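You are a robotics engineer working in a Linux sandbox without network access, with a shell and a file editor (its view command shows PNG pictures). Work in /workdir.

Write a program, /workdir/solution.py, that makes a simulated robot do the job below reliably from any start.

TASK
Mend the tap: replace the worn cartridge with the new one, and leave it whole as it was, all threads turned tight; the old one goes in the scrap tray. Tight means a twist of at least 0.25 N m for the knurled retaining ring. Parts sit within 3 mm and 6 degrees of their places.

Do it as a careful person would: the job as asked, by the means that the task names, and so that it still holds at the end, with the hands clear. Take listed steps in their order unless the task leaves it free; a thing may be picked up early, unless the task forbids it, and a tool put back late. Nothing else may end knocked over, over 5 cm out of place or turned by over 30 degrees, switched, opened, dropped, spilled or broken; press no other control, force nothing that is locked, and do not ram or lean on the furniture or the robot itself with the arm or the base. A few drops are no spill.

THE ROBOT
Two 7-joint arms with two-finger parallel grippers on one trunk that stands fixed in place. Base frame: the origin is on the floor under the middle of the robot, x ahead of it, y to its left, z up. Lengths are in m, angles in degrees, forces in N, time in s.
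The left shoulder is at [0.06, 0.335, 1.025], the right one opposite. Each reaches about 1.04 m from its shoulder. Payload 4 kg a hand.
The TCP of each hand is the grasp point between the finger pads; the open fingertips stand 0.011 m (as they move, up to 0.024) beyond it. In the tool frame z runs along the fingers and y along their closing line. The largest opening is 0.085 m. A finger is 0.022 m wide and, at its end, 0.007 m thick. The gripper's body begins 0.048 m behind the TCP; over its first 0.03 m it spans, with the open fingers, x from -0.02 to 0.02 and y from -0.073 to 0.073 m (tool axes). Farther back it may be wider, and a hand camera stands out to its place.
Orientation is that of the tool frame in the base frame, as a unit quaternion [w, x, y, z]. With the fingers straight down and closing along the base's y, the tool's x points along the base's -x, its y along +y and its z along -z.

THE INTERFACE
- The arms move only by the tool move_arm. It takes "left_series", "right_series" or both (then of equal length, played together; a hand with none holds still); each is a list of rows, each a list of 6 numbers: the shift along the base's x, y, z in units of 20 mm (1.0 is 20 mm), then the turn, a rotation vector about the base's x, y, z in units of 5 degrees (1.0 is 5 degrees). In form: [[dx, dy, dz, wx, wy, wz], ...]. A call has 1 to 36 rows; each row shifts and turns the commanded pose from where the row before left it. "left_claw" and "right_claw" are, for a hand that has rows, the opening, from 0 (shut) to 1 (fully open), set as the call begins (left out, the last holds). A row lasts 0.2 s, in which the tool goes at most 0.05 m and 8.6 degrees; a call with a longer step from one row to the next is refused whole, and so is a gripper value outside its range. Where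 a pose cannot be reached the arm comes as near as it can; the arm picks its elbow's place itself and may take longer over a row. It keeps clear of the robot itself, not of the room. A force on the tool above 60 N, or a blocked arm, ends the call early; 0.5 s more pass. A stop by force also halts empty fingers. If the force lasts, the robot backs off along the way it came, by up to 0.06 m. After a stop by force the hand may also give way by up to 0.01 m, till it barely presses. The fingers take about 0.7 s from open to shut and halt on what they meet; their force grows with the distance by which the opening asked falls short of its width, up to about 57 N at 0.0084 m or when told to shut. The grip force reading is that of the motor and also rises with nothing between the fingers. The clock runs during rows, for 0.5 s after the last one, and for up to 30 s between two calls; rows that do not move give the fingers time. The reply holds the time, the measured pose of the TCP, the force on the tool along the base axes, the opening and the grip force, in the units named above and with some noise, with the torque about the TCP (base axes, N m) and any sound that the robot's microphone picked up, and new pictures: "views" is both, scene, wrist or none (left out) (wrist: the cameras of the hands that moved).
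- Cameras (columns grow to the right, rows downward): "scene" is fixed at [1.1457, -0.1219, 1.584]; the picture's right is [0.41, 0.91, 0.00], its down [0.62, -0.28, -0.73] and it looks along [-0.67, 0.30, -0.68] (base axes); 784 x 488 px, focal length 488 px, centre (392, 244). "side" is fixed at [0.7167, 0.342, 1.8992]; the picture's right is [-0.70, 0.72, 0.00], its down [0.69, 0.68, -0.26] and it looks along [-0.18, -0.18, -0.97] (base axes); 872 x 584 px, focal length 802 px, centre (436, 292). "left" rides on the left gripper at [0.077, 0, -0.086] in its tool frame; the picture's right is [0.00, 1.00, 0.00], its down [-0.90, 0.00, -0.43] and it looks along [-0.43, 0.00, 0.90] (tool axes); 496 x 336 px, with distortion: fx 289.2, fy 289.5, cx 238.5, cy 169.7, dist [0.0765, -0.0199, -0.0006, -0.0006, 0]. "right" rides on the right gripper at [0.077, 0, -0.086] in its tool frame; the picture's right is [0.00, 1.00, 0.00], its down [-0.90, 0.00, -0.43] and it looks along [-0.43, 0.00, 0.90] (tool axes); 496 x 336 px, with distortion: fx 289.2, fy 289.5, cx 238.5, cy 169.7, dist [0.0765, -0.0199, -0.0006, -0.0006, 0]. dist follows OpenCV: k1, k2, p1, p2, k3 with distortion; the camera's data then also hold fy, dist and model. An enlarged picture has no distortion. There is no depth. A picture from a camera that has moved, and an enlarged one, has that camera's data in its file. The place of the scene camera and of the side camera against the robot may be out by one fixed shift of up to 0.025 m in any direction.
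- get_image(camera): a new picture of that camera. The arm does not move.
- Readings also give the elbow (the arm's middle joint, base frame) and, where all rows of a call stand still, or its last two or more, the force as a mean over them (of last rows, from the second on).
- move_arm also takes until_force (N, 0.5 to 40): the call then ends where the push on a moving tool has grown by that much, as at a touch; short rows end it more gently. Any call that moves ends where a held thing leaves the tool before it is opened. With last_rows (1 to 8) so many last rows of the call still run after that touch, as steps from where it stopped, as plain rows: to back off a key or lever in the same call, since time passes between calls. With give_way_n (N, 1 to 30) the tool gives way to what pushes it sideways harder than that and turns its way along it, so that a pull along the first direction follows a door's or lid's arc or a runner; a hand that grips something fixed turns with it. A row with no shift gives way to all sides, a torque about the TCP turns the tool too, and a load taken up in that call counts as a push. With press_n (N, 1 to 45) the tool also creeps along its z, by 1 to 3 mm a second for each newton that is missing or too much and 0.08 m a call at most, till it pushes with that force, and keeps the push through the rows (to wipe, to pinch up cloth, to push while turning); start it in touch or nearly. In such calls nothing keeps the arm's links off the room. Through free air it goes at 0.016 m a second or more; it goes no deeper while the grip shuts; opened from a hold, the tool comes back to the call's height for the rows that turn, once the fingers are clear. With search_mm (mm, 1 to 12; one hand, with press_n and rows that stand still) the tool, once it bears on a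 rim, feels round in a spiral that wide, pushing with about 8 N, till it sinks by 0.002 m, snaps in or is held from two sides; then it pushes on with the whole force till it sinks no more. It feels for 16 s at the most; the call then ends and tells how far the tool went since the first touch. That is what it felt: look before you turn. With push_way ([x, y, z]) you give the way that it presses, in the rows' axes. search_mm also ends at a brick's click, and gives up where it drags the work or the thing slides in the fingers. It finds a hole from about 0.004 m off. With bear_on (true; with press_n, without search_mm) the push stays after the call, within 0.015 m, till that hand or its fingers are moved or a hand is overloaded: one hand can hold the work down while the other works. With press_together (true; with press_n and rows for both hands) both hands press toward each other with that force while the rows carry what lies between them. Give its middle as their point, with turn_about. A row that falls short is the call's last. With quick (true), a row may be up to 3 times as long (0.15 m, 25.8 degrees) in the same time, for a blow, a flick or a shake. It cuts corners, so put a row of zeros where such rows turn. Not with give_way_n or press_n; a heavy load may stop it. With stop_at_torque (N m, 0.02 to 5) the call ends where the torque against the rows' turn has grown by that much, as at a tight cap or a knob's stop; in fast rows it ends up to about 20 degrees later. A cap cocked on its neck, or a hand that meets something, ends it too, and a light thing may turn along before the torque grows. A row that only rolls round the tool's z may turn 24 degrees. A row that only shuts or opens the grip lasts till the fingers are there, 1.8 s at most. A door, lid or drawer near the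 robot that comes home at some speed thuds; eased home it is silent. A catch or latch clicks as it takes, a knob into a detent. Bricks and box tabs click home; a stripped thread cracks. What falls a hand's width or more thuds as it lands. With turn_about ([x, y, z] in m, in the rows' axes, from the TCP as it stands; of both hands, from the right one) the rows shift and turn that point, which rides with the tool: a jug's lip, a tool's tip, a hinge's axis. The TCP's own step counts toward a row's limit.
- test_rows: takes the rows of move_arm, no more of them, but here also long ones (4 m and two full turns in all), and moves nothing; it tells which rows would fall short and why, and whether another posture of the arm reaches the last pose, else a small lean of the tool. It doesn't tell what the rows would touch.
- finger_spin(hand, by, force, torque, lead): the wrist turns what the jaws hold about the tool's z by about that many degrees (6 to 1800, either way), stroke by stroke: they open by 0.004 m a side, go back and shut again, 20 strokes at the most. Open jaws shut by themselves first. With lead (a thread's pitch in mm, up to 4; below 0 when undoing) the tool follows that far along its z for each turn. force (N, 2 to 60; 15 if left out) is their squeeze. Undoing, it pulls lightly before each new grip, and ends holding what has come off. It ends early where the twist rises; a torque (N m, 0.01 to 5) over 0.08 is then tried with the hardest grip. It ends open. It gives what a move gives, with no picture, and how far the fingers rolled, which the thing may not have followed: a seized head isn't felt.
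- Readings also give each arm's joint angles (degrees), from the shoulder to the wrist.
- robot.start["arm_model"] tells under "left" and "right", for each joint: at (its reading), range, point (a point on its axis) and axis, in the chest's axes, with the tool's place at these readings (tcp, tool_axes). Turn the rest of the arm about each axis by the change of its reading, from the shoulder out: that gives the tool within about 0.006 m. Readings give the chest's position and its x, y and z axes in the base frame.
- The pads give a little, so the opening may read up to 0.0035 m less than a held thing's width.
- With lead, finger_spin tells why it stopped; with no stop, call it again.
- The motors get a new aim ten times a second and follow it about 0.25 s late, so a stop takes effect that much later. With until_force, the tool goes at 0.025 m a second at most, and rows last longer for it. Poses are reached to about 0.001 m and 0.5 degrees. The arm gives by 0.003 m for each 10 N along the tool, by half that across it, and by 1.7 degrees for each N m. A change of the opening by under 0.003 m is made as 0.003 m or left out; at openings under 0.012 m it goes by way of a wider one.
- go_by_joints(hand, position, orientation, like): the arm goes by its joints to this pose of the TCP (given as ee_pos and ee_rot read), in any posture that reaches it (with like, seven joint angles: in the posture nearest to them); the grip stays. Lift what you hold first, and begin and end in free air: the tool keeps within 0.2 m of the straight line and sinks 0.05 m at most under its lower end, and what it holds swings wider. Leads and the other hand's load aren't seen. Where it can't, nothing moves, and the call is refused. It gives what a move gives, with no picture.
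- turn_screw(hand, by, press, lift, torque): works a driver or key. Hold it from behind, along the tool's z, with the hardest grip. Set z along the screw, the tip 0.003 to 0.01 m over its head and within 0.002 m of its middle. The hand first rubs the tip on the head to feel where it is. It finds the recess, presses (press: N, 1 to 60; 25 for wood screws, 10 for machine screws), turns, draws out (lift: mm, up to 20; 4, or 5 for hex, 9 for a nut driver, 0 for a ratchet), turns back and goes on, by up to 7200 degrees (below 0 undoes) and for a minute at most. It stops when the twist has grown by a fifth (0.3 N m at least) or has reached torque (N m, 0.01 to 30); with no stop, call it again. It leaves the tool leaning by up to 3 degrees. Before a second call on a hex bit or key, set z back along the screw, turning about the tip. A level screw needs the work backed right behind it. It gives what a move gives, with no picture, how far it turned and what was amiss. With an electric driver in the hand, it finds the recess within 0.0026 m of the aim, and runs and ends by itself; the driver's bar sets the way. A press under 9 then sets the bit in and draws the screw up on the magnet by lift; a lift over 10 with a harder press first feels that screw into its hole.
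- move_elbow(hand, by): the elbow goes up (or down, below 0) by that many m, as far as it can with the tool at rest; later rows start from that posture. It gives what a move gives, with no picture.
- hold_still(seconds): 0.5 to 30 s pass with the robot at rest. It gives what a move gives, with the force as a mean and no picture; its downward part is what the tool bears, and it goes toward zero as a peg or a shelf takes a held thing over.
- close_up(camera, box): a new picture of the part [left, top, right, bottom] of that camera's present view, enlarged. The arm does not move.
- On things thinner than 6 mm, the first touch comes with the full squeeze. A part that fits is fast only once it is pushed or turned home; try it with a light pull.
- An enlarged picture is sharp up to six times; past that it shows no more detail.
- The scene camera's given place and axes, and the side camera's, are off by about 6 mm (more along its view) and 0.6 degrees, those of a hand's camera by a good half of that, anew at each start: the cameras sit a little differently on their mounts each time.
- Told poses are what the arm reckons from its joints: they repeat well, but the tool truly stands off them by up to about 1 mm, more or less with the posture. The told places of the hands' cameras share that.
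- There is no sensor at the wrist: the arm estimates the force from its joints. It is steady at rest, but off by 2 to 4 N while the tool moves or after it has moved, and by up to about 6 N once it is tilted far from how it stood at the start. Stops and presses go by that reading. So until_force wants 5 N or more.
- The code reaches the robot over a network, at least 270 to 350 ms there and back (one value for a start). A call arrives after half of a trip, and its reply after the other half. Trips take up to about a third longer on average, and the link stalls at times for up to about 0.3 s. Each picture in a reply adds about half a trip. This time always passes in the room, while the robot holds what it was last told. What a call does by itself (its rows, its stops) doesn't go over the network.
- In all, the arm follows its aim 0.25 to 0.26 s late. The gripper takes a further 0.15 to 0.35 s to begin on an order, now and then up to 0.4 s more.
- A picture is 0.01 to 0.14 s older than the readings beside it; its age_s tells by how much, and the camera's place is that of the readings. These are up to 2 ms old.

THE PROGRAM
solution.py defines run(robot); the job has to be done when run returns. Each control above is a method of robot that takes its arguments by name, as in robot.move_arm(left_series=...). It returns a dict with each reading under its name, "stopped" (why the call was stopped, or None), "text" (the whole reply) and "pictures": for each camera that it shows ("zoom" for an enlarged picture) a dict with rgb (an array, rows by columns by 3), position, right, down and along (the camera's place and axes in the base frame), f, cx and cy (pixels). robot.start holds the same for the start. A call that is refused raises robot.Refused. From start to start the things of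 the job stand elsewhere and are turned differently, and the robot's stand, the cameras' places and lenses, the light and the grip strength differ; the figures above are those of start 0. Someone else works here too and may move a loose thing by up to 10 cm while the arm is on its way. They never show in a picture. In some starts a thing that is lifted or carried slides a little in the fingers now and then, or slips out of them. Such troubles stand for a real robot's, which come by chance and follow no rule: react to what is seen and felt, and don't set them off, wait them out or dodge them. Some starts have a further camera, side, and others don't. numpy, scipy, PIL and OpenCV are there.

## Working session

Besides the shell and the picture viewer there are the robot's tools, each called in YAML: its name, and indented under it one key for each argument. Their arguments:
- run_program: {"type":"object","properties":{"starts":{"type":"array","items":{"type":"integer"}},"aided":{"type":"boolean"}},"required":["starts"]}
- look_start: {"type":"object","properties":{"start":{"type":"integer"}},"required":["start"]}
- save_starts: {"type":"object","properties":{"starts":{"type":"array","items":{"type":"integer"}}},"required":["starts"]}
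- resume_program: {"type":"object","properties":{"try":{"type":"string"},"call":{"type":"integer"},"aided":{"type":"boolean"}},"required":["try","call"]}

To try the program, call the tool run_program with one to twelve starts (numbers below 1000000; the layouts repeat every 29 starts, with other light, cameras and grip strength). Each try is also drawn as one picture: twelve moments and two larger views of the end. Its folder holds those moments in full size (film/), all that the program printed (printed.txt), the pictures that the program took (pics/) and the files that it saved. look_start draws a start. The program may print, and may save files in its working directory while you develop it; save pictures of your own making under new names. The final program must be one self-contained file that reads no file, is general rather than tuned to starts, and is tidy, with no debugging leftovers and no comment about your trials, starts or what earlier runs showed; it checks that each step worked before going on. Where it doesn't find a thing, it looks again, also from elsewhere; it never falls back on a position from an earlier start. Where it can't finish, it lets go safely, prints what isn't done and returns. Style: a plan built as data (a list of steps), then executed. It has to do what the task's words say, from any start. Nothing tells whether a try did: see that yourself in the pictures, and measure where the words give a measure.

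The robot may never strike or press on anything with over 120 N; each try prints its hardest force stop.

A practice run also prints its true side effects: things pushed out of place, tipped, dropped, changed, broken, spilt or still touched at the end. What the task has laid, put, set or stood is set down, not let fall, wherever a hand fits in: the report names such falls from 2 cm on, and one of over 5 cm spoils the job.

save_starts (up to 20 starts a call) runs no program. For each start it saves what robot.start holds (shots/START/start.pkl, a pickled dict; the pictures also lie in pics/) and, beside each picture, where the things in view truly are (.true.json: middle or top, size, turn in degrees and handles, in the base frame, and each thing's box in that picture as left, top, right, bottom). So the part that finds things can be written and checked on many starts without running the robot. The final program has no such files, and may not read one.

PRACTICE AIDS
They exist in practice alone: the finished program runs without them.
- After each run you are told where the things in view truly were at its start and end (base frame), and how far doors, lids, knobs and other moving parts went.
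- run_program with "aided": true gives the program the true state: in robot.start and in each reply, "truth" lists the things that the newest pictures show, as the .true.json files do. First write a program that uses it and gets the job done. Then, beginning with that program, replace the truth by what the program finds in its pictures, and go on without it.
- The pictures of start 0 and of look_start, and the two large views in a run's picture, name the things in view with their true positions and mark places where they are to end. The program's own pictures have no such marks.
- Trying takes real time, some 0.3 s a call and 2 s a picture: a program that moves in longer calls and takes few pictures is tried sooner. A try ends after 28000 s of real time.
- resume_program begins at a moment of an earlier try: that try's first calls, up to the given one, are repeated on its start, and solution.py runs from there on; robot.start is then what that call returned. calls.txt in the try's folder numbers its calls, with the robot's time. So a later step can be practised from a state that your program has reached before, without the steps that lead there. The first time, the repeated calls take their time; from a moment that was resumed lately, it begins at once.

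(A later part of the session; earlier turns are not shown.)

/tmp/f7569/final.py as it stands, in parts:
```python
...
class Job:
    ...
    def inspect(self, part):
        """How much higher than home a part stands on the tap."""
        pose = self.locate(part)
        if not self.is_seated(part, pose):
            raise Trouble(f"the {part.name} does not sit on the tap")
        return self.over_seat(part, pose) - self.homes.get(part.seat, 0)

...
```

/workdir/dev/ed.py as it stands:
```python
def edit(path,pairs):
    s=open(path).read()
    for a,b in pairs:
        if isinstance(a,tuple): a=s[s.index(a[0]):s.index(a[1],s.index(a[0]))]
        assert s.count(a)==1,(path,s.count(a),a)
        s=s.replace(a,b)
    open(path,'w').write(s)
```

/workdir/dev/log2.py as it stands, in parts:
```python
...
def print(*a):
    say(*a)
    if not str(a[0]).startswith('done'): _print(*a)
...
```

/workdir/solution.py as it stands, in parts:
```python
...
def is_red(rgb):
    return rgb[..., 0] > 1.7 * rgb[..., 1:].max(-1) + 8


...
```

```bash
cd /workdir; cat dev/p4.py
```

```text
# ---------------------------------------------------------------- room on the bench

LYING = 0.015  # about how high over the bench the middle of a fallen part is


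class Ground:
    """A map of where the bench is bare wood, round the tap. Each view has a vote on what it shows."""
    HALF, STEP = 0.42, 0.002

    def __init__(self, tap, views):
        self.centre = spot(tap)
        maps = [view.from_above(self.centre, self.HALF, self.STEP) for view in views]
        self.points = maps[0][0]
        local = carried(inverse(tap), self.points)
        self.under_tap = inside(local, widened(PLATE, 0.006)) | inside(local, (0, 0.19, -0.014, 0.014))
        self.border = inside(local, widened(PLATE, 0.035)) & ~inside(local, widened(PLATE, 0.012))
        samples = np.concatenate([rgb[known & self.border & (rgb.max(2) < 250)] for _, rgb, known in maps])
        self.wood = np.median(self.yellowness(samples))
        self.votes = self.to_thing = self.to_brink = np.zeros(self.border.shape)

    @staticmethod
    def yellowness(rgb):
        return np.log((rgb[..., 1] + 10) / (rgb[..., 2] + 10))

    def hidden(self, view, rods, height=0.0):
        """The cells that the rods hide from a view, with a margin."""
        points = self.points.reshape(-1, 3) + height * UP
        return morph(Shape(rods=rods).hides(points, spot(view.pose)).reshape(self.border.shape), cv2.MORPH_DILATE, 9)

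    def add(self, view, rods):
        _, rgb, known = view.from_above(self.centre, self.HALF, self.STEP)
        known = morph(known, cv2.MORPH_ERODE, 9) & ~self.hidden(view, rods)
        rgb = cv2.GaussianBlur(cv2.morphologyEx(rgb, cv2.MORPH_CLOSE, np.ones((3, 3))), (0, 0), 0.8)
        sharp = norm(np.gradient(np.log(rgb[..., 2] + 10)), axis=0) > 0.11
        yellow, glare = self.yellowness(rgb) - self.wood, rgb[..., 1] > 235
        thing = morph(sharp | (yellow > 0.15) | (yellow < -0.09) & ~glare, cv2.MORPH_CLOSE, 7)
        self.vote(known * np.where(thing, -1.1, np.where(glare, 0.3, 1.0)))

    def avoid(self, point):
        self.vote(-4 * (self.distances(point) < 0.03))

    def vote(self, votes):
        self.votes = np.clip(self.votes + votes, -2, 2)
        taken = morph((self.votes <= 0) | self.under_tap, cv2.MORPH_OPEN, 3)
        labels = cv2.connectedComponents(np.uint8(~taken))[1]
        bare = np.isin(labels, labels[self.border]) & ~taken
        wide = morph(bare, cv2.MORPH_OPEN, 9) | self.under_tap
        bench = cv2.fillConvexPoly(np.uint8(wide), cv2.convexHull(cv2.findNonZero(np.uint8(wide))), 1)
        self.to_thing, self.to_brink = (
            self.STEP * cv2.distanceTransform(np.pad(np.uint8(mask), 1), cv2.DIST_L2, 5)[1:-1, 1:-1]
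            for mask in (bare, bench))

    def distances(self, point):
        return norm((self.points - point)[..., :2], axis=2)

    def cells(self, points):
        cells = np.round((points - self.points[0, 0])[..., :2] / self.STEP).astype(int)
        return tuple(np.moveaxis(np.clip(cells, 0, len(self.points) - 1), -1, 0))

    def room(self, points):
        """How far it is from each point to the nearest thing on the bench, or to its edge."""
        return self.to_thing[self.cells(points)]

    def inland(self, points):
        """How far it is from each point to the bench's edge."""
        return self.to_brink[self.cells(points)]

    def harm(self, points, heights):
        """How bad it would be for a part to fall from these heights onto these points."""
        return heights * (1 + 40 * lack(self.room(points), 0.06)) + 25 * lack(self.inland(points), 0.04 + heights)

    def slopes(self, view, rods):
        """How the colours slope in a view, at the height of a lying part; where it shows, and where rods hide it."""
        _, rgb, known = view.from_above(self.centre + LYING * UP, self.HALF, self.STEP)
        slopes = np.dstack(np.gradient(cv2.GaussianBlur(np.log(rgb + 10), (0, 0), 0.8), axis=(0, 1)))
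        hidden = self.hidden(view, rods, LYING)
        return slopes * ~hidden[..., None], morph(known, cv2.MORPH_ERODE, 7), hidden

    def changes(self, views, rods, old_views, old_rods):
        """For each cell, the share of the views that show something new there, against old ones from their poses."""
        changed, shown = 0, 0.3
        for view, old_view in zip(views, old_views):
            (now, known, hidden), (then, was_known, _) = self.slopes(view, rods), self.slopes(old_view, old_rods)
            known &= was_known & ~hidden
            new = norm(now - then, axis=2) > 0.14 + 0.4 * cv2.dilate(norm(then, axis=2), np.ones((3, 3)))
            changed, shown = changed + morph(new & known, cv2.MORPH_CLOSE, 9) * known, shown + known
        return changed / shown

    def news(self, changes, near):
        """The places on the bench that have changed most, those near a point first."""
        heat = cv2.GaussianBlur(changes * (self.to_brink > 0), (0, 0), 0.012 / self.STEP)
        weight = np.exp(-self.distances(near) / 0.5)
        for _ in range(8):
            cell = np.unravel_index((heat * weight).argmax(), heat.shape)
            if heat[cell] > 0.12:
                yield self.points[cell]
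            heat[self.distances(self.points[cell]) < 0.05] = 0


def morph(mask, kind, size):
    return cv2.morphologyEx(np.uint8(mask), kind, disc(size)) > 0


def lack(value, wanted):
    return np.maximum(wanted - value, 0)


def cheapest(costs):
    """The indices of the finite costs, from the lowest up."""
    return np.argsort(costs)[:np.isfinite(costs).sum()]


def hand_balls(opening):
    """Middles and radii of balls that wrap the fingers, knuckles, body, camera and wrist, in tool axes."""
    half = [(0, opening / 2 + 0.005, 0.010, 0.012), (0, opening / 2 + 0.014, -0.018, 0.018),
            (0, opening / 8 + 0.043, -0.055, 0.022), (0.08, 0.02, -0.095, 0.028)]
    balls = [(x, side * y, z, radius) for x, y, z, radius in half for side in (-1, 1)]
    balls = np.array(balls + [(0, 0, -0.09, 0.045), (0, 0, -0.15, 0.048), (0, 0, -0.21, 0.048)])
    return balls[:, :3], balls[:, 3]


def distance_to_rod(points, start, end):
    share = np.clip((points - start) @ (end - start) / norm(end - start) ** 2, 0, 1)
    return norm(points - start - share[..., None] * (end - start), axis=-1)


def grasp_pose(part, pose, yaw, lean):
    """The tool's pose that takes a part with the ends of the pads."""
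    axes, angle = leant(yaw, lean), np.radians(abs(lean))
    corner = 0.007 * np.cos(angle) + 0.011 * np.sin(angle)  # how far the fingertips reach under the grip
    if is_standing(pose):
        pad = point_of(pose, part.tips + corner)
    else:
        pad = point_of(pose, part.waist)
        pad[2] = max(pad[2], part.lowest(pose) + part.floor + corner)
    return frame(pad - (fingertips(part.width) - 0.007) * axes[:, 2], axes)


def fouls(tools, part, pose):
    """Whether a finger, on its way to each of these poses, would strike what stands out from the part itself."""
    x, y, z = np.moveaxis(carried(inverse(tools) @ pose, part.shape.points), -1, 0)
    return ((abs(x) < 0.0132) & (abs(y) > part.width / 2 + 0.003) & (z < fingertips(part.width) - 0.003)).any(-1)


def setting_lean(in_hand, margin=0):
    """The hand's lean that sets a part down as nearly upright as it can, and the quarter turns then left.

    The part may still be tilted a little at that lean, as far as it rights itself; that tilt is given too.
    """
    lean = np.degrees(np.arctan2(in_hand[0, 2], -in_hand[2, 2]))
    for left, slack in (0, 22), (1, 11), (-1, 11), (2, 11):
        wanted = wrap(lean + 90 * left)
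        given = np.clip(wanted, -32, 48)
        if abs(wanted - given) <= slack - margin:
            break
    return given, abs(left), abs(wanted - given)


def turning_cost(pose, yaw, lean):
    """What it takes to stand a part up with a grasp: a quarter turn more costs 0.12."""
    _, left, tilt = setting_lean(leant(yaw, lean).T @ pose[:3, :3], margin=2.5)
    return 0.12 * left + 0.0008 * tilt


def backed_off(tool, distance):
    return tool @ frame(-distance * UP)


# ---------------------------------------------------------------- the job

BENCH_GUESS = 0.85  # only to find the tap; its true height is measured there
TRAVEL = 0.215  # the height over the bench at which the empty hand's TCP goes about
LEVELS = np.array([0.06, 0.085, 0.115, 0.143, 0.165])  # and those at which a held part's foot may go
CLUTTER = 0.055  # how high the other things on the bench are taken to be
DEPTH = 0.32  # how far behind the tap hand and wrist may go: farther back, things on the wall overhang the bench
WRIST = 0.31  # how far behind the TCP the wrist is
HOVER = 0.06  # how far back along its axis the hand waits before a grasp
AXIAL = [(0, 0), (0, HOVER / 2), (0, HOVER), (0.04, HOVER), (0.08, HOVER)]  # ways of the hand: up and back
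VERTICAL = [(0.04, 0), (0.08, 0)]
CROWDED = 0.27  # from this crowding on, the hand would touch something
PLAY = 0.022  # how much wider than a part the fingers open
MOUNT_PLAY = np.array([0.003, 0.003, 0.003, 0.35, 0.35, 0.35])
HOME = 0.0022  # a part that is seen no higher than this over its home is home
TIGHT = 0.25  # N m


class Job:
    """What is known of the work, and the moves and looks that the steps are made of."""

    def __init__(self, robot):
        self.robot = robot
        self.arms = [Arm(robot, name) for name in ("left", "right")]
        self.arm = self.tap = self.tray = self.ground = None
        self.bench = BENCH_GUESS
        self.poses = {}  # where each part rests; for the held one, where it was taken from
        self.homes = {}  # how high over each seat its part was first seen: so it looks when it is home
        self.held = self.in_hand = None
        self.fallen = set()  # parts that have not been seen since they slipped
        self.blocked = []  # grasps that have just failed
        self.old_views, self.old_rods = [], []  # the bench as it was before the work began

    def on_tap(self, height, yaw=None):
        return upright(point_of(self.tap, height), yaw_of(self.tap) if yaw is None else yaw)

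    def is_on_tap(self, pose):
        return apart(pose, self.tap) < 0.02 and pose[2, 3] > self.bench + 0.06

    def is_in_tray(self, part, pose):
        middle = carried(inverse(self.tray), part.middle(pose)[None])[0]
        return inside(middle, widened(TRAY, -0.008)) and middle[2] < 0.045

    def is_seated(self, part, pose):
        return apart(pose, self.tap) < 0.003 and tilt_of(pose) < 6 and abs(self.over_seat(part, pose)) < 0.01

    def over_seat(self, part, pose):
        return pose[2, 3] - point_of(self.tap, part.seat)[2]

    def shape_of(self, part, pose):
        return part.sunk if self.is_on_tap(pose) else part.shape

    def rods(self, but=None):
        """The room that the tap and its parts take up, wherever they are known to be."""
        things = [(self.tap, TAP_RODS)]
        things += [(self.arm.pose @ self.in_hand if part is self.held else pose, part.shape.rods)
                   for part, pose in self.poses.items() if part is not but and part not in self.fallen]
        return [(*carried(pose, [start, end]), radius) for pose, rods in things for start, end, radius in rods]

    # ---- getting about

    def outward(self, pose):
        """The yaw at which the wrist is in the middle of its range, over a pose."""
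        return self.arm.linkage.azimuth(spot(pose)) + 180

    def reach_to(self, points):
        return norm((points - self.arm.linkage.shoulder)[..., :2], axis=-1)

    def is_clear_of_wall(self, point):
        if self.tap is None:
            return True
        across = self.tap[:3, 1]
        return (point - spot(self.tap)) @ across * np.sign(spot(self.tap) @ across) < DEPTH

    def can_take(self, tool):
        return (self.is_clear_of_wall(spot(tool)) and self.is_clear_of_wall(point_of(tool, -WRIST))
                and self.arm.linkage.posture(tool) is not None)

    def reaches(self, *tools):
        """Whether the arm can take each of these poses, and rise from it."""
        return all(abs(self.arm.linkage.twist(pose)) < 145 and self.can_take(pose)
                   for tool in tools for pose in (tool, raised(tool, 0.06)))

    def leaning(self, point, axes, place):
        """The first pose place(axes) that is within reach, with the tool leant ever more outward."""
        hinge = heading(self.arm.linkage.azimuth(point) - 90)
        for lean in [*range(0, 52, 4), -8, -16, -24]:
            pose = place(turn(lean * hinge) @ axes)
            if self.can_take(pose):
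                return pose
        raise Trouble("the place is out of reach")

    def overhead(self, tool, height=TRAVEL):
        point = np.r_[spot(tool)[:2], self.bench + height]
        return self.leaning(point, tool[:3, :3], lambda axes: frame(point, axes))

    def facing(self, point, yaw, height=TRAVEL, lean=0):
        """A pose at a height over the bench, with the fingers pointing at a point."""
        drop = self.bench + height - point[2]
        return self.leaning(point, leant(yaw, lean), lambda axes: frame(point + axes[:, 2] * drop / axes[2, 2], axes))

    def rise(self):
        """Go up to the height of travel, at first without turning the tool."""
        arm = self.arm
        height = arm.pose[2, 3] - self.bench
        if height < TRAVEL - 0.01:
            arm.move(self.overhead(arm.aim, min(height + 0.055, TRAVEL)), pace=0.012, slack=0.03)
        if height < TRAVEL - 0.065:
            arm.move(self.overhead(arm.aim), slack=0.02)

    def travel(self, tool, opening=None):
        """Go to a pose with the hand empty; by the joints, if the wrist comes to a stop on the straight way."""
        self.rise()
        self.arm.lift_elbow()
        try:
            self.arm.move(tool, opening)
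        except Shortfall:
            self.arm.move(self.overhead(self.arm.aim, TRAVEL + 0.07), slack=0.1)
            self.arm.swing_to(self.overhead(tool, TRAVEL + 0.07))
            self.arm.move(tool, opening)

    def headroom(self, points, lean):
        """How high over each point the held part's foot has to be, for it and the leaning hand to pass."""
        needed = np.where(self.ground.room(points) < 0.03, LEVELS[1], LEVELS[0])
        flare = np.tan(np.radians(min(lean + 28, 66)))
        for start, end, radius in self.rods(self.held):
            bulge = radius * norm((end - start)[:2]) / norm(end - start)
            for point in np.linspace(start, end, 6):
                gaps = np.maximum(norm((points - point)[..., :2], axis=-1) - radius - 0.065, 0)
                needed = np.maximum(needed, point[2] - self.bench + bulge + 0.015 - gaps / flare)
        return needed

    def route(self, start, end, lean):
        """The corners of a way for the held part's foot that is low, over bare bench and far from its edge."""
        bends = (start + end) / 2 + grid(span(0.12, 0.02), span(0.12, 0.02), [0])
        heights = np.linspace(LEVELS[:, None], LEVELS, 16, axis=-1)
        legs = []  # the cost for each bend, each level at the leg's tip and each level at the bend
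< truncated lines 308-705 >
...ol, 0.06))
        met = arm.feel_to(raised(tool, over), 0.005)
        for _ in range(2):
            if not met or arm.pose[2, 3] > tool[2, 3] + 0.003:
                met = arm.feel_to(raised(tool, -0.01))
        if not met or arm.pose[2, 3] > tool[2, 3] + over:
            self.ground.avoid(self.held.middle(pose))
            raise Trouble(f"the {self.held.name} does not come to rest at the right height")
        self.let_go(self.held.settled(pose))

    def places(self, points):
        """Poses in which the held part can be set down at these points, and the wrist's twist for each."""
        index, twists = grid(range(len(points)), np.arange(-120, 121, 30)).T.astype(int)
        resting = self.held.resting(leant(0, setting_lean(self.in_hand)[0]) @ self.in_hand[:3, :3])
        return upright(points[index], self.arm.linkage.azimuth(points[index]) + 180 + twists) @ resting, twists

    def remoteness(self, points):
        """How much each point is too near the bench's edge, or too far from the tap and the arm."""
        return (0.3 * lack(self.ground.inland(points), 0.18) + 0.08 * norm(points - spot(self.tap), axis=1)
                + 0.15 * lack(0.6, self.reach_to(points)))

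    def choose_place(self):
        """A pose on bare bench for the held part, with room for the hand."""
        part, left = self.held, setting_lean(self.in_hand)[1]
        points = self.ground.points[::8, ::8].reshape(-1, 3)
        reach = self.reach_to(points)
        points = points[(self.ground.room(points) > 0.032) & (reach > 0.36) & (reach < 0.72)]
        if not len(points):
            raise Trouble("there is no room on the bench")
        poses, twists = self.places(points)
        tools, points = self.tool_for(poses), part.middle(poses)
        room = self.ground.room(carried(poses, part.shape.points[::6])).min(1)
        others = [self.tray] + [pose for other, pose in self.poses.items() if other is not part]
        alone = np.min([norm((points - spot(pose))[:, :2], axis=1) for pose in others], 0)
        costs = (self.crowding(tools, part, AXIAL + VERTICAL) + lack(room, 0.045) + 5 * lack(room, 0.012)
                 + 0.3 * lack(alone, 0.13) + 3 * lack(alone, 0.075) + self.remoteness(points) + 0.00005 * abs(twists))
        for index in np.argsort(costs)[:400]:
            if self.reaches(tools[index]) and (part is WORN or not left or self.can_turn_up(part, poses[index], left)):
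                return poses[index]
        raise Trouble("there is no room within reach")

    def can_turn_up(self, part, pose, left):
        """Whether a part that lies at a pose, so many quarter turns from upright, can be turned further."""
        pose = part.settled(pose)
        choice = self.choose_grasp(part, pose)
        return choice is not None and turning_cost(pose, *choice) < 0.12 * left

    def put_on_bench(self):
        for _ in range(3):
            pose = self.choose_place()
            self.carry(self.tool_for(pose))
            room = self.ground.room(self.held.middle(pose))
            self.ground.add(self.arm.look(), self.rods())
            if self.ground.room(self.held.middle(pose)) > min(room - 0.008, 0.045):
                break
        self.set_down(pose)

    def put_down_here(self):
        """Lower the held part onto whatever is under it, and let go of it."""
        self.arm.feel_to(raised(self.arm.aim, self.bench - self.arm.aim[2, 3]), 0.005)
        self.fallen.add(self.held)
        self.let_go(self.arm.pose @ self.in_hand)

    def recover(self, trouble, put_down):
        """Get into a state from which a step can begin again: with the hand empty and high."""
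        arm, part = self.arm, self.held
        if arm is None:
            return
        arm.aim = arm.pose
        if part is not None and (isinstance(trouble, Slip) or arm.opening < part.width - 0.008):
            self.held, self.poses[part] = None, arm.pose @ self.in_hand
            self.fallen.add(part)
        if self.held is not None:
            put_down(self)
            return
        arm.play([STILL] * 4, max(arm.opening + 0.012, 0.07))
        if arm.pose[2, 3] < self.bench + 0.06:
            arm.move(backed_off(arm.aim, HOVER), pace=0.012)
        self.rise()


# ---------------------------------------------------------------- the steps

def find_tap(job):
    """Pick out the tap from afar, then make sure of it from above with the nearer hand."""
    def nearer(pose):
        return min(job.arms, key=lambda arm: norm(spot(pose) - arm.linkage.shoulder))

    def hover_over(pose):
        if job.arm not in (None, nearer(pose)):
            job.arm.rest()
        job.arm = nearer(pose)
        job.arm.swing_to(job.facing(spot(pose), job.outward(pose), 0.31))

    for arm in job.arms:
        arm.rest()
    views = [View(job.robot.get_image(camera="scene")["pictures"]["scene"])] + [arm.look() for arm in job.arms]
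    views += [View(picture) for name, picture in job.robot.start["pictures"].items() if name == "side"]
    guesses = ranked([match_tap(view, np.array([0.55, 0, job.bench]), 0.5) for view in views])
    guesses += [upright([0.52, y, job.bench]) for y in (0.12, -0.12, 0.4, -0.4)]
    for index, guess in enumerate(guesses):
        reach = norm((spot(guess) - nearer(guess).linkage.shoulder)[:2])
        if not 0.35 < reach < 0.75 or any(apart(guess, other) < 0.05 for other in guesses[:index]):
            continue
        hover_over(guess)
        view = job.arm.look()
        pose, share = refine([view], TAP, match_tap(view, spot(guess), 0.25)[1], np.array([0.01, 0.01, 0.01, 0, 0, 3]),
                             (0.008, 0.005, 0.003, 0.002))
        if share > 0.6:
            if nearer(pose) is not job.arm:
                hover_over(pose)
            job.tap, job.bench = pose, pose[2, 3]
            return
    raise Trouble("the tap is not to be seen")


def measure_tap(job):
    """Look at the tap from all round: that gives its axis, the bench's height and how the camera truly sits."""
    top, middle = point_of(job.tap, 0.1), job.outward(job.tap)
    views = [job.look_at(top, middle + twist, height, lean) for twist, height, lean in
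             ((-120, 0.28, 12), (-85, 0.22, -14), (0, 0.25, 0), (85, 0.22, 14), (120, 0.28, -12))]
    play = np.array([0.005, 0.005, 0.005, 0, 0, 2])
    pose = frame(np.mean([spot(match_tap(view, spot(job.tap), 0.03)[1]) for view in views], 0), job.tap[:3, :3])
    pose, _ = refine(views, TAP, pose, play, (0.016, 0.012, 0.009, 0.006, 0.004, 0.002), MOUNT_PLAY)
    pose, share = refine(views, WHOLE_TAP, pose, play + [0, 0, 0, 0.1, 0.1, 0], (0.002, 0.001, 0.001), MOUNT_PLAY)
    if share < 0.7:
        job.arm.mount[:] = 0
        job.track_tap(views[-1])
        raise Trouble("the views of the tap do not agree")
    job.tap, job.bench = pose, pose[2, 3]
    job.poses = {part: job.on_tap(part.seat) for part in (HANDLE, RING, WORN)}
    job.ground, job.old_views = Ground(pose, views), views


def find_loose_things(job):
    """Find the new cartridge and the scrap tray, and map the bare bench."""
    views = []
    for view in job.looks_round(spot(job.tap)):
        views.append(view)
        if job.tray is None:
            job.tray = next(iter(tray_patches(view, spot(job.tap), 0.48)), None)
        if NEW not in job.poses:
            any(job.find(view, NEW, guess) for guess in blue_patches(view, spot(job.tap), 0.48))
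    if job.tray is None or NEW not in job.poses:
        raise Trouble("the new cartridge and the scrap tray are not both to be seen")
    job.old_views, job.old_rods = job.old_views + views, job.rods()
    for view in job.old_views:
        job.ground.add(view, job.old_rods)


def put_aside(job, part):
    for _ in range(4):
        job.pick_up(part)
        job.put_on_bench()
        pose = job.locate(part, yaw_and_lean(job.arm.pose)[0])
        if is_standing(pose) and not job.is_on_tap(pose):
            return
    raise Trouble(f"the {part.name} does not stand on the bench")


def scrap(job, part):
    job.find_tray()
    if not job.is_seated(part, job.poses[part]):
        pose = job.locate(part)
        if job.is_in_tray(part, pose) and (job.blocked or job.choose_grasp(part, pose) is None):
            job.blocked.clear()
            return
    job.pick_up(part)
    poses, twists = job.places(point_of(job.tray, TRAY_FLOOR)[None])
    costs = job.crowding(job.tool_for(poses), part, AXIAL + VERTICAL) + 0.0002 * np.abs(twists)
    pose = next((pose for pose in poses[np.argsort(costs)] if job.reaches(job.tool_for(pose))), None)
    if pose is None:
        raise Trouble("the scrap tray is out of reach")
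    job.carry(job.tool_for(pose))
    if job.tray_cover(job.arm.look()) > 0.35:
        raise Trouble("the scrap tray is no longer where it was seen")
    job.set_down(pose)
    if job.tray_cover(job.find_tray()) <= 0.08:
        raise Trouble(f"the {part.name} is not in the tray")


def line_up(job, part, yaw):
    """Hang the held part straight over its seat, by how it is seen to lie in the fingers."""
    arm = job.arm
    job.carry(job.tool_for(job.on_tap(part.free, yaw)))
    for _ in range(3):
        arm.move(job.tool_for(job.on_tap(part.free, yaw)))
        view, expected = arm.look(), arm.pose @ job.in_hand
        if not job.track_tap(view):
            raise Trouble("the tap is not to be seen")
        score, pose = held_pose(view, job.enlarge(view, part, expected), part, expected)
        if score > 0.5:
            job.in_hand = inverse(arm.pose) @ pose
        if score <= 0.5 or tilt_of(pose) < 3:
            arm.move(job.tool_for(job.on_tap(part.free, yaw)))
            return
    raise Trouble(f"the {part.name} does not hang straight")


def set_on(job, part):
    """Carry a part to the tap, and lower it into place by touch."""
    arm, yaw = job.arm, None if part is HANDLE else job.outward(job.tap)
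    job.take(part, job.on_tap(part.seat, yaw))
    line_up(job, part, yaw)
    seated = job.tool_for(job.on_tap(part.seat, yaw))

    def is_high():
        return arm.pose[2, 3] > seated[2, 3] + part.proud

    for _ in range(2):
        if is_high():
            arm.feel_to(raised(seated, -0.004))
    if is_high():
        arm.play([STILL] * 2, press_n=10, search_mm=5, push_way=[0, 0, -1])
    if is_high():
        raise Trouble(f"the {part.name} does not go down into its place")
    job.let_go(job.on_tap(part.seat, yaw))
    if job.inspect(part) > part.proud:
        raise Trouble(f"the {part.name} stands too high")
    if part is HANDLE and abs(wrap(yaw_of(job.poses[part]) - yaw_of(job.tap))) > 3:
        raise Trouble("the lever does not point along the spout")


def straddle_ring(job, height, twist):
    """Bring the open fingers round the ring, at a height over its seat and a twist of the wrist."""
    tool = grasp_pose(RING, job.on_tap(RING.seat + height), job.outward(job.tap) + twist, 0)
    if job.arm.pose[2, 3] > tool[2, 3] + 0.05:
        job.travel(job.overhead(tool), RING.width + 0.016)
        job.arm.move(raised(tool, 0.05))
        if job.arm.feel_to(tool, 0.005) and job.arm.feel_to(tool):
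            raise Trouble("the fingers met something on their way to the ring")
    job.arm.move(tool, RING.width + 0.016)


def screw_down(job):
    """Start the ring on its thread under a light push, and spin it down to its seat."""
    arm, height = job.arm, job.inspect(RING)
    for _ in range(4):
        straddle_ring(job, height, 90)
        if height > HOME:
            job.shut_on(RING)
            arm.shift(yaw=-160, rows=14, press_n=8)
            arm.grip(RING.width + 0.016)
            straddle_ring(job, height - 0.0005, 70)
        for _ in range(3):
            if arm.spin(by=1200, force=30, lead=1000 * PITCH, torque=0.3):
                break
        height = job.inspect(RING)
        if height < HOME:
            return
    raise Trouble("the ring does not run down its thread")


def tighten(job):
    """Turn the ring on degree by degree, to twice the twist asked for, or as far as the fingers hold it."""
    arm, twists = job.arm, [0.0] * 6
    straddle_ring(job, 0, 70)
    idle = arm.torque
    job.shut_on(RING)
    for wanted in np.linspace(2.2, 1.2, 50) * TIGHT:
        arm.shift(yaw=-1)
        twists = twists[1:] + [arm.torque - idle]
        if np.mean(twists) > wanted:
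            break
    else:
        raise Trouble("the ring does not come tight")
    arm.grip(RING.width + 0.016)
    if job.inspect(RING) > HOME:
        raise Trouble("the ring is tight, but not down on its seat")
    print(f"the ring holds a twist of {np.mean(twists):.2f} N m")


def press_home(job):
    """Press on the handle's top with shut fingers till it snaps onto the stem."""
    arm = job.arm
    job.inspect(HANDLE)
    top = frame(point_of(job.tap, HANDLE.seat + 0.034 + fingertips(0)), attitude(job.outward(job.tap)))
    job.travel(job.overhead(top), 0)
    arm.move(raised(top, 0.012))
    arm.feel_to(raised(top, -0.004))
    heard = len(arm.sounds)
    for _ in range(24):
        if arm.shift(-0.0015) or "snap" in arm.sounds[heard:] or arm.reading("ft_force")[2] > 51:
            break
    arm.move(raised(top, 0.012), pace=0.002)
    if job.inspect(HANDLE) > HOME or arm.sounds[-1:] != ["snap"]:
        raise Trouble("the handle has not snapped home")


def stand_clear(job):
    job.travel(job.facing(spot(job.tap), job.outward(job.tap), 0.33), FULL_OPENING)
    job.arm.rest()


PLAN = [
    ("find the tap", find_tap),
    ("measure the tap", measure_tap),
    ("find the new cartridge and the scrap tray", find_loose_things),
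    ("pull the handle off", put_aside, HANDLE),
    ("unscrew the ring", put_aside, RING),
    ("put the worn cartridge in the scrap tray", scrap, WORN),
    ("put the new cartridge in", set_on, NEW),
    ("set the ring on", set_on, RING),
    ("screw the ring down", screw_down),
    ("tighten the ring", tighten),
    ("set the handle on", set_on, HANDLE),
    ("press the handle home", press_home),
    ("take the hands clear", stand_clear),
]
TRIES = 12


def attempt(job, action, *details):
    """Do an action; give the trouble that it met, or None."""
    try:
        action(job, *details)
    except (Trouble, job.robot.Refused) as trouble:
        return trouble
    return None


def run(robot):
    job = Job(robot)
    for index, (name, action, *details) in enumerate(PLAN):
        for _ in range(TRIES):
            trouble = attempt(job, action, *details)
            if trouble is None:
                print(f"done: {name}")
                break
            for put_down in [Job.put_on_bench] * 3 + [Job.put_down_here]:
                print(f"{name}: {trouble}")
                trouble = attempt(job, Job.recover, trouble, put_down)
                if trouble is None:
                    break
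        else:
            if job.ground is not None:
                attempt(job, stand_clear)
            print("not done: " + "; ".join(step[0] for step in PLAN[index:]))
            return
```

```bash
cd /workdir; sed -n 305,710p dev/p4.py
```

```text
        bends = (start + end) / 2 + grid(span(0.12, 0.02), span(0.12, 0.02), [0])
        heights = np.linspace(LEVELS[:, None], LEVELS, 16, axis=-1)
        legs = []  # the cost for each bend, each level at the leg's tip and each level at the bend
        for tip in start, end:
            path, height = np.linspace(tip, bends, 16, axis=1)[:, None, None], tip[2] - self.bench
            climbs = np.abs(LEVELS - height) * self.ground.harm(tip, (LEVELS + height) / 2)
            legs.append(norm((bends - tip)[:, None, None, :2], axis=-1) * self.ground.harm(path, heights).mean(-1)
                        + climbs[:, None] + 100 * lack(heights, self.headroom(path, lean)).max(-1))
        costs = legs[0].min(1) + legs[1].min(1)
        bend, level = np.unravel_index(costs.argmin(), costs.shape)
        first, last = (leg[bend, :, level].argmin() for leg in legs)
        return np.c_[np.array([start, bends[bend], end])[:, :2], LEVELS[[first, level, last]]]

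    def carry(self, tool):
        """Bring the held part to over a pose of the tool."""
        arm, ends = self.arm, (self.arm.aim, tool)
        hangs = [end[2, 3] - self.held.lowest(end @ self.in_hand) for end in ends]
        leans = [yaw_and_lean(end)[1] for end in ends]
        first, bend, last = self.route(*(spot(end) - hang * UP for end, hang in zip(ends, hangs)),
                                       max(map(norm, leans)))
        twist = np.mean([arm.linkage.twist(end) for end in ends])
        midway = frame(bend, attitude(self.outward(frame(bend)) + twist, np.mean(leans, 0)))
        arm.move(self.overhead(arm.aim, first[2] + hangs[0]), pace=0.012, slack=0.02)
        if apart(*ends) > 0.03:
            arm.move(self.overhead(midway, bend[2] + max(hangs)), pace=0.02, slack=0.02)
        arm.move(self.overhead(tool, last[2] + hangs[1]), pace=0.02)
        if arm.opening < self.held.width - 0.008:
            raise Slip("the fingers are empty")

    def crowding(self, tools, part, way, opening=None):
        """How much the hand lacks of easy room among all else but a part, on a way to each of these poses."""
        middles, radii = hand_balls(part.width + PLAY if opening is None else opening)
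        balls = carried(tools, middles)
        swept = np.array([balls + lift * UP - back * tools[:, None, :3, 2] for lift, back in way])
        gaps = np.min([distance_to_rod(swept, start, end) - radius for start, end, radius in self.rods(part)], (0, 1))
        gaps = (gaps - radii).min(-1)
        room = np.maximum(self.ground.room(balls), balls[..., 2] - self.bench - self.clutter(balls)) - radii
        return (lack(gaps, 0.02) + 5 * lack(gaps, 0.004) + 100 * lack(gaps, -0.004)
                + 0.3 * lack(room, 0.012).sum(-1) + lack(room, 0).sum(-1))

    def clutter(self, points):
        """How high the things near each point are taken to be, the tap's rods apart."""
        return np.where(inside(carried(inverse(self.tap), points), widened(PLATE, 0.012)), PLATE_TOP, CLUTTER)

    # ---- looking

    def look_at(self, point, yaw, height=TRAVEL, lean=0):
        self.travel(self.facing(point, yaw, height, lean), FULL_OPENING)
        return self.arm.look()

    def looks_round(self, point):
        """Views of a place from above, and then of the bench round it."""
        for twist, way in enumerate([None, *range(0, 360, 60)]):
            place = point if way is None else point + 0.23 * heading(yaw_of(self.tap) + way)
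            if way is None or 0.3 < self.reach_to(place) < 0.9 and self.is_clear_of_wall(place):
                yield self.look_at(place, self.outward(frame(place)) + 40 * (twist % 3 - 1), TRAVEL + 0.06)

    def blank_tap(self, view, part):
        """Leave the tall things out of a view: they may hide some of a part on the bench."""
        corners = np.concatenate([heading(np.arange(0, 360, 30)), [UP, -UP]])
        for start, end, radius in self.rods(part):
            points = np.linspace(start, end, 12)
            points = points[points[:, 2] > self.bench + 0.072]
            if len(points):
                view.blank((points[:, None] + radius * corners).reshape(-1, 3))

    def track_tap(self, view, half=0.0):
        """Follow the tap, which stands loose, by its plate; tell whether that was seen."""
        start = self.tap
        if half:
            guess = match_tap(view, spot(self.tap), half)[1]
            start = frame(spot(guess), turn(wrap(yaw_of(guess) - yaw_of(start)) * UP) @ start[:3, :3])
        pose, share = refine([view], TAP, start, np.array([0.003, 0.003, 0, 0, 0, 2]), (0.005, 0.003, 0.001, 0.001))
        if share < 0.6:
            return not half and self.track_tap(view, 0.12)
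        for part, place in self.poses.items():
            if self.is_on_tap(place):
                self.poses[part] = pose @ inverse(self.tap) @ place
        self.tap = pose
        return True

    def enlarge(self, view, part, pose):
        return self.arm.enlarge(view, part.middle(pose), 0.055 if part is HANDLE else 0.04)

    def find(self, view, part, last, wanted=0.5):
        """Place a part that rests about as last says, from the present view; tell whether it does."""
        def sift(view, pose, half, swing):
            if not self.is_on_tap(last):
                self.blank_tap(view, part)
            pivot = spot(pose) if is_standing(pose) else part.middle(pose)
            yaws = span(swing if part is HANDLE or not is_standing(pose) else 0, 3)
            return best([slide([view], shape, start, block(half, 0.001))
                         for start in upright(pivot, yaws) @ frame(-pivot) @ pose])[1]

        shape, seated = self.shape_of(part, last), self.is_seated(part, last)
        if seated:
            close, play, wanted = self.enlarge(view, part, last), [0.0002, 0.0002, 0.001, 0, 0, 2], 0.46
            heights = [point_of(self.tap, part.seat + height) for height in np.arange(-0.002, 0.01, 0.0005)]
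            starts = [best([best_of([close], shape, upright(heights, yaw))
                            for yaw in yaw_of(last) + span(12 if part is HANDLE else 0, 1)])[1]]
        else:
            rough = sift(view, last, 0.022, 36)
            close, play = self.enlarge(view, part, rough), [0.001, 0.001, 0.0001, 0, 0, 2]
            starts = [last, sift(close, rough, 0.01, 12)]
        score, pose = best([merit([close], shape, start, play, (0.002, 0.001)) for start in starts])
        if score < wanted or not colour_fits(close, part, pose):
            return False
        if seated:
            self.homes.setdefault(part.seat, self.over_seat(part, pose))
        self.poses[part] = pose
        return True

    def close_looks(self, part, point):
        """Views of a point from three sides on which little is in the way, and their enlargements."""
        def drawback(twists):
            return sum(hidden[twist] for twist in twists) + 0.006 * lack(np.diff(twists), 100).sum()

        things, eye = Shape(rods=self.rods(part)), inverse(self.old_views[0].tool) @ self.old_views[0].pose
        tools = {twist: self.facing(point, self.outward(frame(point)) + twist, TRAVEL + 0.015, -15)
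                 for twist in range(-120, 121, 20)}
        hidden = {twist: things.hides(point + block(0.02, 0.01), spot(tool @ eye)).mean()
                  for twist, tool in tools.items()}
        views, closes = [], []
        for twist in min(itertools.combinations(sorted(tools), 3), key=drawback):
            self.travel(tools[twist], FULL_OPENING)
            views.append(self.arm.look())
            closes.append(self.arm.enlarge(views[-1], point, 0.065))
        return views, closes

    def make_out_on_tap(self, part):
        """The score and the pose of a part, if it is caught on the tap: higher than its seat, or askew."""
        views, closes = self.close_looks(part, part.middle(self.on_tap(part.seat + 0.01)))
        self.track_tap(views[1])
        starts = [frame(point_of(self.tap, part.seat), axes) for axes in tilts(48, 12)]
        return fit_freely(closes, part, part.sunk, (HUB if part is HANDLE else part).sunk, starts,
                          block(0.012, 0.002, np.arange(0, 0.04, 0.002)), lambda pose: 1)

    def make_out(self, part, place, changes):
        """The score and the pose of a part, if it is what has changed at a place: it may lie or lean any way."""
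        def trust(pose):
            new = changes[self.ground.cells(carried(pose, body.shape.points))].mean()
            return min(2 * new, 1) * np.clip(1.3 + (part.lowest(pose) - self.bench) / 0.01, 0, 1)

        body, closes = HUB if part is HANDLE else part, self.close_looks(part, place + LYING * UP)[1]
        for view in closes:
            self.blank_tap(view, part)
        starts = np.concatenate([frame(place + block(0.03, 0.03)) @ body.resting(axes) for axes in tilts(180, 15)])
        return fit_freely(closes, part, part.shape, body.shape, starts,
                          block(0.014, 0.002, np.linspace(0, PLATE_TOP, 4)), trust)

    def search(self, part):
        """Ever more fits of a lost part: on the tap, and then wherever the bench is not as it was."""
        last, views = self.poses[part], []
        if apart(last, self.tap) < 0.1:
            yield self.make_out_on_tap(part)
        for old in self.old_views:
            self.travel(old.tool, FULL_OPENING)
            views.append(self.arm.look())
        changes = self.ground.changes(views, self.rods(part), self.old_views, self.old_rods)
        for place in filter(self.is_clear_of_wall, self.ground.news(changes, spot(last))):
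            yield self.make_out(part, place, changes)

    def levelled(self, part, pose):
        """A found pose, laid flat on the bench, the plate or the tray's floor if it is nearly so."""
        flat = part.settled(pose)
        height = part.lowest(flat) - self.bench
        drop = height - (TRAY_FLOOR if self.is_in_tray(part, pose) else PLATE_TOP * (height > PLATE_TOP / 2))
        return raised(flat, -drop) if abs(tilt_of(flat) - tilt_of(pose)) < 5 and abs(drop) < 0.005 else pose

    def locate(self, part, yaw=None):
        """Find a part where it was last, or else search for it."""
        last = self.poses[part]
        if part not in self.fallen:
            view = self.look_at(np.r_[part.middle(last)[:2], self.bench], self.outward(last) if yaw is None else yaw)
            if apart(view.tool, self.tap) < 0.1:
                self.track_tap(view)
            if self.find(view, part, self.poses[part]):
                return self.poses[part]
        self.fallen.add(part)
        score, pose = 0, None
        for fit in self.search(part):
            score, pose = best([(score, pose), fit])
            if score > 0.55:
                break
        if score < 0.4:
            raise Trouble(f"the {part.name} is not to be seen")
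        self.fallen.discard(part)
        self.poses[part] = self.levelled(part, pose)
        return self.poses[part]

    def inspect(self, part):
        """How much higher than home a part stands on the tap."""
        pose = self.locate(part)
        if not self.is_seated(part, pose):
            raise Trouble(f"the {part.name} does not sit on the tap")
        return self.over_seat(part, pose) - self.homes.get(part.seat, 0)

    def find_tray(self):
        for view in self.looks_round(spot(self.tray)):
            found = tray_patches(view, spot(self.tray), 0.26)
            if found:
                self.tray = found[0]
                return view
        raise Trouble("the scrap tray is not to be seen")

    def tray_cover(self, view):
        """The share of the tray's floor, as far as a view can show it, that is not red."""
        points, rgb, known = view.from_above(point_of(self.tray, 0.015), 0.07, 0.002)
        floor = known & inside(carried(inverse(self.tray), points), widened(TRAY, -0.012))
        hidden = Shape(rods=self.rods() if self.held else ()).hides(points[floor], spot(view.pose))
        return (~is_red(rgb[floor][~hidden])).sum() / max((~hidden).sum(), 1)

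    # ---- taking and letting go

    def tool_for(self, pose):
        """The tool's pose that brings the held part to a pose."""
        return pose @ inverse(self.in_hand)

    def grasps(self, part, pose):
        """Yaws and leans at which the fingers can take a part, each with a cost."""
        yaws = dict.fromkeys(self.outward(pose) + np.arange(-120, 121, 20), 0)
        if is_standing(pose):
            if part is HANDLE:  # on the flats of its hub, best with the lever under the camera
                yaws = {yaw_of(pose) + side * angle: cost for side in (-1, 1)
                        for angle, cost in ((168.75, 0), (146.25, 0.004), (11.25, 0.008), (33.75, 0.012))}
            return [(yaw, lean, cost + 0.0012 * abs(lean)) for yaw, cost in yaws.items() for lean in range(-36, 55, 6)]
        if tilt_of(pose) < 135:
            yaws = bearing(pose[:3, 2]) + [0, 180]
        elif part is HANDLE:
            yaws = yaw_of(pose) + [-90, 90]
        if part is WORN:  # it may lie in the tray as it lies now
            return [(yaw, lean, 0.0012 * abs(lean)) for yaw in yaws for lean in range(-36, 55, 6)]
        return [(yaw, lean, 0.0001 * abs(lean) + turning_cost(pose, yaw, lean))
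                for yaw in yaws for lean in range(-38, 57, 4)]

    def choose_grasp(self, part, pose):
        """The yaw and the lean of a grasp that is clear of other things and brings the part on its way, or None."""
        options = np.array(self.grasps(part, pose))
        tools = np.array([grasp_pose(part, pose, yaw, lean) for yaw, lean, _ in options])
        costs = options[:, 2] + 0.00005 * np.abs(wrap(options[:, 0] - self.outward(pose)))
        costs += 0.05 * np.abs(tools[:, :3, 1] @ pose[:3, 2])
        costs += sum(0.05 * (np.abs(tools - tool).max((1, 2)) < 0.3) for tool in self.blocked)
        if not self.is_on_tap(pose):
            crowded = self.crowding(tools, part, AXIAL)
            costs += np.where((crowded > CROWDED) | fouls(tools, part, pose), np.inf, crowded)
        goal = raised(self.tray, TRAY_FLOOR) if part is WORN else self.on_tap(part.seat)
        order = cheapest(costs)
        for direct, index in itertools.product((part is WORN or is_standing(pose), False), order):
            yaw, lean, _ = options[index]
            goal_yaw = yaw + yaw_of(goal) - yaw_of(pose) if part is HANDLE else self.outward(goal)
            at_goal = [grasp_pose(part, goal, goal_yaw, lean)] if direct else []
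            if (self.reaches(tools[index], backed_off(tools[index], HOVER), *at_goal)
                    and not (direct and costs[index] > costs[order[0]] + 0.06)):
                return yaw, lean
        return None

    def shove_cost(self, part, pose, shift):
        """How bad it is for a part to be pushed by a shift: for what is in its way, and for where it ends."""
        path = part.middle(pose) + np.outer(np.linspace(0.25, 1, 4), shift)
        gaps, aside = (np.min([distance_to_rod(path * scale, start * scale, end * scale) - radius
                               for start, end, radius in self.rods(part)], 0) for scale in (1, np.array([1, 1, 0.01])))
        on_plate = (self.clutter(path) == PLATE_TOP) & (part.lowest(pose) > self.bench + PLATE_TOP / 2)
        return (10 * lack(gaps, 0.022).mean() + 3 * (lack(self.ground.room(path), 0.03) * ~on_plate).mean()
                + 3 * lack(aside[-1], 0.08) + 3 * self.remoteness(path)[-1] + 4 * lack(0.68, self.reach_to(path[-1]))
                + 0.3 * (self.choose_grasp(part, frame(shift) @ pose) is None))

    def shoves(self, part, pose):
        """The ways to push a part with shut fingers: a cost, and where the tool begins and ends."""
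        twist, side, lean = grid(range(-120, 121, 40), range(0, 360, 45), (10, 30, 50)).T
        axes, middle = attitude(self.outward(pose) + twist, lean[:, None] * heading(side)), part.middle(pose)
        points = carried(pose, part.shape.points) - middle
        for ahead in heading(np.arange(0, 360, 20)):
            behind = (points @ ahead)[abs(points @ np.cross(UP, ahead)) < 0.018].min() - 0.02
            tips = np.r_[middle[:2], part.lowest(pose) + 0.014] + behind * ahead
            starts = frame(tips - fingertips(0) * axes[:, :, 2], axes)
            failed = sum(0.1 * (np.abs(starts - tool).max((1, 2)) < 0.5) for tool in self.blocked)
            crowded = self.crowding(starts, None, AXIAL, 0)
            for length in 0.04, 0.06, 0.08, 0.1:
                ends = frame(length * ahead) @ starts
                crowded = np.maximum(crowded, self.crowding(ends, part, AXIAL[:1], 0))
                costs = np.where(crowded < CROWDED, 2 * crowded + failed + 0.0003 * lean, np.inf)
                for index in cheapest(costs)[:30]:
                    if self.reaches(starts[index], ends[index]):
                        cost = costs[index] + self.shove_cost(part, pose, (length - 0.01) * ahead)
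                        yield cost, starts[index], ends[index]
                        break

    def shove(self, part):
        """Push a part that the fingers cannot get round toward open bench."""
        arm, pose = self.arm, self.poses[part]
        _, start, end = min(self.shoves(part, pose), key=lambda shove: shove[0], default=[None] * 3)
        if start is None or self.is_on_tap(pose):
            self.blocked.clear()
            raise Trouble(f"the fingers cannot get at the {part.name}")
        self.blocked.append(start)
        self.travel(self.overhead(backed_off(start, HOVER)), 0)
        arm.move(backed_off(start, HOVER))
        if arm.feel_to(start, 0.004) and arm.feel_to(start):
            arm.shift(0.003)
        if arm.pose[2, 3] > start[2, 3] + 0.014:
            raise Trouble(f"the fingers met something on their way behind the {part.name}")
        self.fallen.add(part)
        start = arm.aim
        arm.feel_to(raised(end, start[2, 3] - end[2, 3]), 0.004)
        arm.move(start, pace=0.005)
        arm.move(backed_off(start, HOVER), pace=0.012)
        self.blocked.clear()

    def find_grasp(self, part):
        """Look at a part and choose how to take it; if there is no way, or two have failed, push it clear first."""
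        for _ in range(4):
            last = self.poses[part]
            self.locate(part, self.choose_grasp(part, last)[0] if self.is_seated(part, last) else None)
            choice = self.choose_grasp(part, self.poses[part])
            if choice is not None and (len(self.blocked) < 2 or self.is_on_tap(self.poses[part])):
                return choice
            self.shove(part)
        raise Trouble(f"the {part.name} cannot be pushed clear")

    def approach(self, part):
        """Bring the open fingers round a part, looking at it again on the way."""
        arm, (yaw, lean), seen = self.arm, self.find_grasp(part), self.poses[part]
        hover = backed_off(grasp_pose(part, seen, yaw, lean), HOVER)
        self.travel(self.overhead(hover), part.width + PLAY)
        self.blocked.append(grasp_pose(part, seen, yaw, lean))
        arm.move(hover)
        if not self.find(arm.look(), part, seen, 0.42):
            raise Trouble(f"the {part.name} is no longer where it was seen")
        pose = self.poses[part]
        if part is HANDLE or not is_standing(pose):
            yaw += turn_between(seen[:3, :3], pose[:3, :3])[2]
        else:
            self.poses[part] = pose = pose @ upright(0 * UP, yaw - yaw_of(pose))
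        grasp = grasp_pose(part, pose, yaw, lean)
        arm.move(backed_off(grasp, 0.04))
        if arm.feel_to(grasp, 0.004) and arm.feel_to(grasp) and norm(spot(arm.pose) - spot(grasp)) > 0.005:
            raise Trouble(f"the fingers met something on their way to the {part.name}")

    def shut_on(self, part):
        """Grip a part; the pads bring it to their middle and square it."""
        self.arm.grip(0)
        if abs(self.arm.opening - part.width) > 0.003:
            raise Trouble(f"the fingers have missed the {part.name}")
        self.blocked.clear()
        pad = frame((fingertips(part.width) - 0.007) * UP)
        in_pads = inverse(self.arm.pose @ pad) @ self.poses[part]
        axis = in_pads[:3, 2]
        self.in_hand = pad @ frame(axes=turn(np.degrees(np.cross(axis, axis * [1, 0, 1])))) @ in_pads
        self.in_hand[1, 3] = 0

    def pick_up(self, part):
        self.approach(part)
        if part is RING and self.is_seated(part, self.poses[part]):
            self.unscrew()
        else:
            self.shut_on(part)
        self.held = part
        if not self.is_on_tap(self.poses[part]):
            self.arm.move(backed_off(self.arm.aim, HOVER), pace=0.012, slack=0.02)
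        elif self.arm.shift(0.036, rows=18):
            raise Trouble(f"the {part.name} does not come off")

    def take(self, part, goal):
        """Have a part in the fingers so that it can go to a goal. One that lies is first stood up on the bench."""
        for _ in range(6):
            self.pick_up(part)
            tool = self.tool_for(goal)
            if is_standing(self.poses[part]) and tilt_of(tool) > 140 and self.reaches(tool):
                return
            self.put_on_bench()
        raise Trouble(f"the {part.name} cannot be stood up")

    def unscrew(self):
        """Undo the ring stroke by stroke, pulling lightly after each, till it comes away."""
        arm, stroke = self.arm, 200
        for _ in range(12):
            pose = self.poses[RING] = upright(spot(self.poses[RING]), self.outward(self.tap) - stroke / 2)
            arm.move(grasp_pose(RING, pose, yaw_of(pose), 0), RING.width + 0.016)
            self.shut_on(RING)
            start = arm.pose[2, 3]
            arm.shift(0.001)
            arm.shift(PITCH * stroke / 360, stroke, rows=12)
            arm.shift(0.002)
            if arm.pose[2, 3] - start > 0.0026:
                return
            arm.grip(RING.width + 0.016)
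            pose[2, 3] += min(PITCH * stroke / 360, 0.0045 - self.over_seat(RING, pose))
        raise Trouble("the ring does not come off")

    def let_go(self, pose):
        """Open the fingers on a part that rests at a pose, and draw them away."""
        part, self.held = self.held, None
        self.poses[part] = pose
        self.arm.grip(part.width + PLAY)
        self.arm.move(backed_off(self.arm.aim, 0.04), pace=0.012)
        self.rise()

    def set_down(self, pose, over=0.02):
        """Lower the held part till it rests at a pose, and let go of it."""
        arm, tool = self.arm, self.tool_for(pose)
        arm.move(raised(tool, 0.06))
        met = arm.feel_to(raised(tool, over), 0.005)
        for _ in range(2):
            if not met or arm.pose[2, 3] > tool[2, 3] + 0.003:
                met = arm.feel_to(raised(tool, -0.01))
        if not met or arm.pose[2, 3] > tool[2, 3] + over:
```

View /workdir/runs/046_start20/pics/223_right.png

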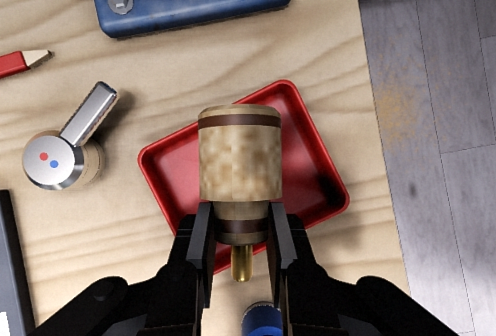

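```bash
cd /workdir/dev && python3 - <<'E'
from ed import edit
import inspect
print(inspect.getsource(edit))
E
cat /workdir/dev/mk.sh
```

```text
def edit(path,pairs):
    s=open(path).read()
    for a,b in pairs:
        if isinstance(a,tuple): a=s[s.index(a[0]):s.index(a[1],s.index(a[0]))]
        assert s.count(a)==1,(path,s.count(a),a)
        s=s.replace(a,b)
    open(path,'w').write(s)

#!/bin/sh
cd /workdir
if [ "$1" = final ]; then cat dev/p1.py dev/p2.py dev/p3.py dev/p4.py > solution.py
else cat dev/p1.py dev/p2.py dev/p3.py dev/p4.py $1 dev/log.py dev/log2.py > solution.py; fi
python -c "import solution"; cat dev/p1.py dev/p2.py dev/p3.py dev/p4.py > /tmp/final.py; python dev/undef.py /tmp/final.py
```

```bash
cd /workdir/dev && python3 - <<'E'
from ed import edit
edit('p4.py',[("""        return (~is_red(rgb[floor][~hidden])).sum() / max((~hidden).sum(), 1)
""","""        return (~is_red(rgb[floor][~hidden])).sum() / max((~hidden).sum(), 0.4 * len(hidden), 1)
""")])
E
cd /workdir; sh dev/mk.sh final; diff solution.py dev/old/final_046.py; cp solution.py dev/old/final_047.py
```

```text
unused local corners in rectangle
unused local pose in errors
unused local middle in fit_freely
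unused local half in fit_freely
unused local pad in held_pose
unused local slides in held_pose
unused local yaw in go
unused local swept in crowding
unused local play in find
unused local heights in find
unused local things in close_looks
unused local eye in close_looks
unused local scale in genexpr
unused local top in measure_tap
unused local middle in measure_tap
unused globals ['run']
unused methods []
long lines []
1290c1290
<         return (~is_red(rgb[floor][~hidden])).sum() / max((~hidden).sum(), 0.4 * len(hidden), 1)
---
>         return (~is_red(rgb[floor][~hidden])).sum() / max((~hidden).sum(), 1)
```

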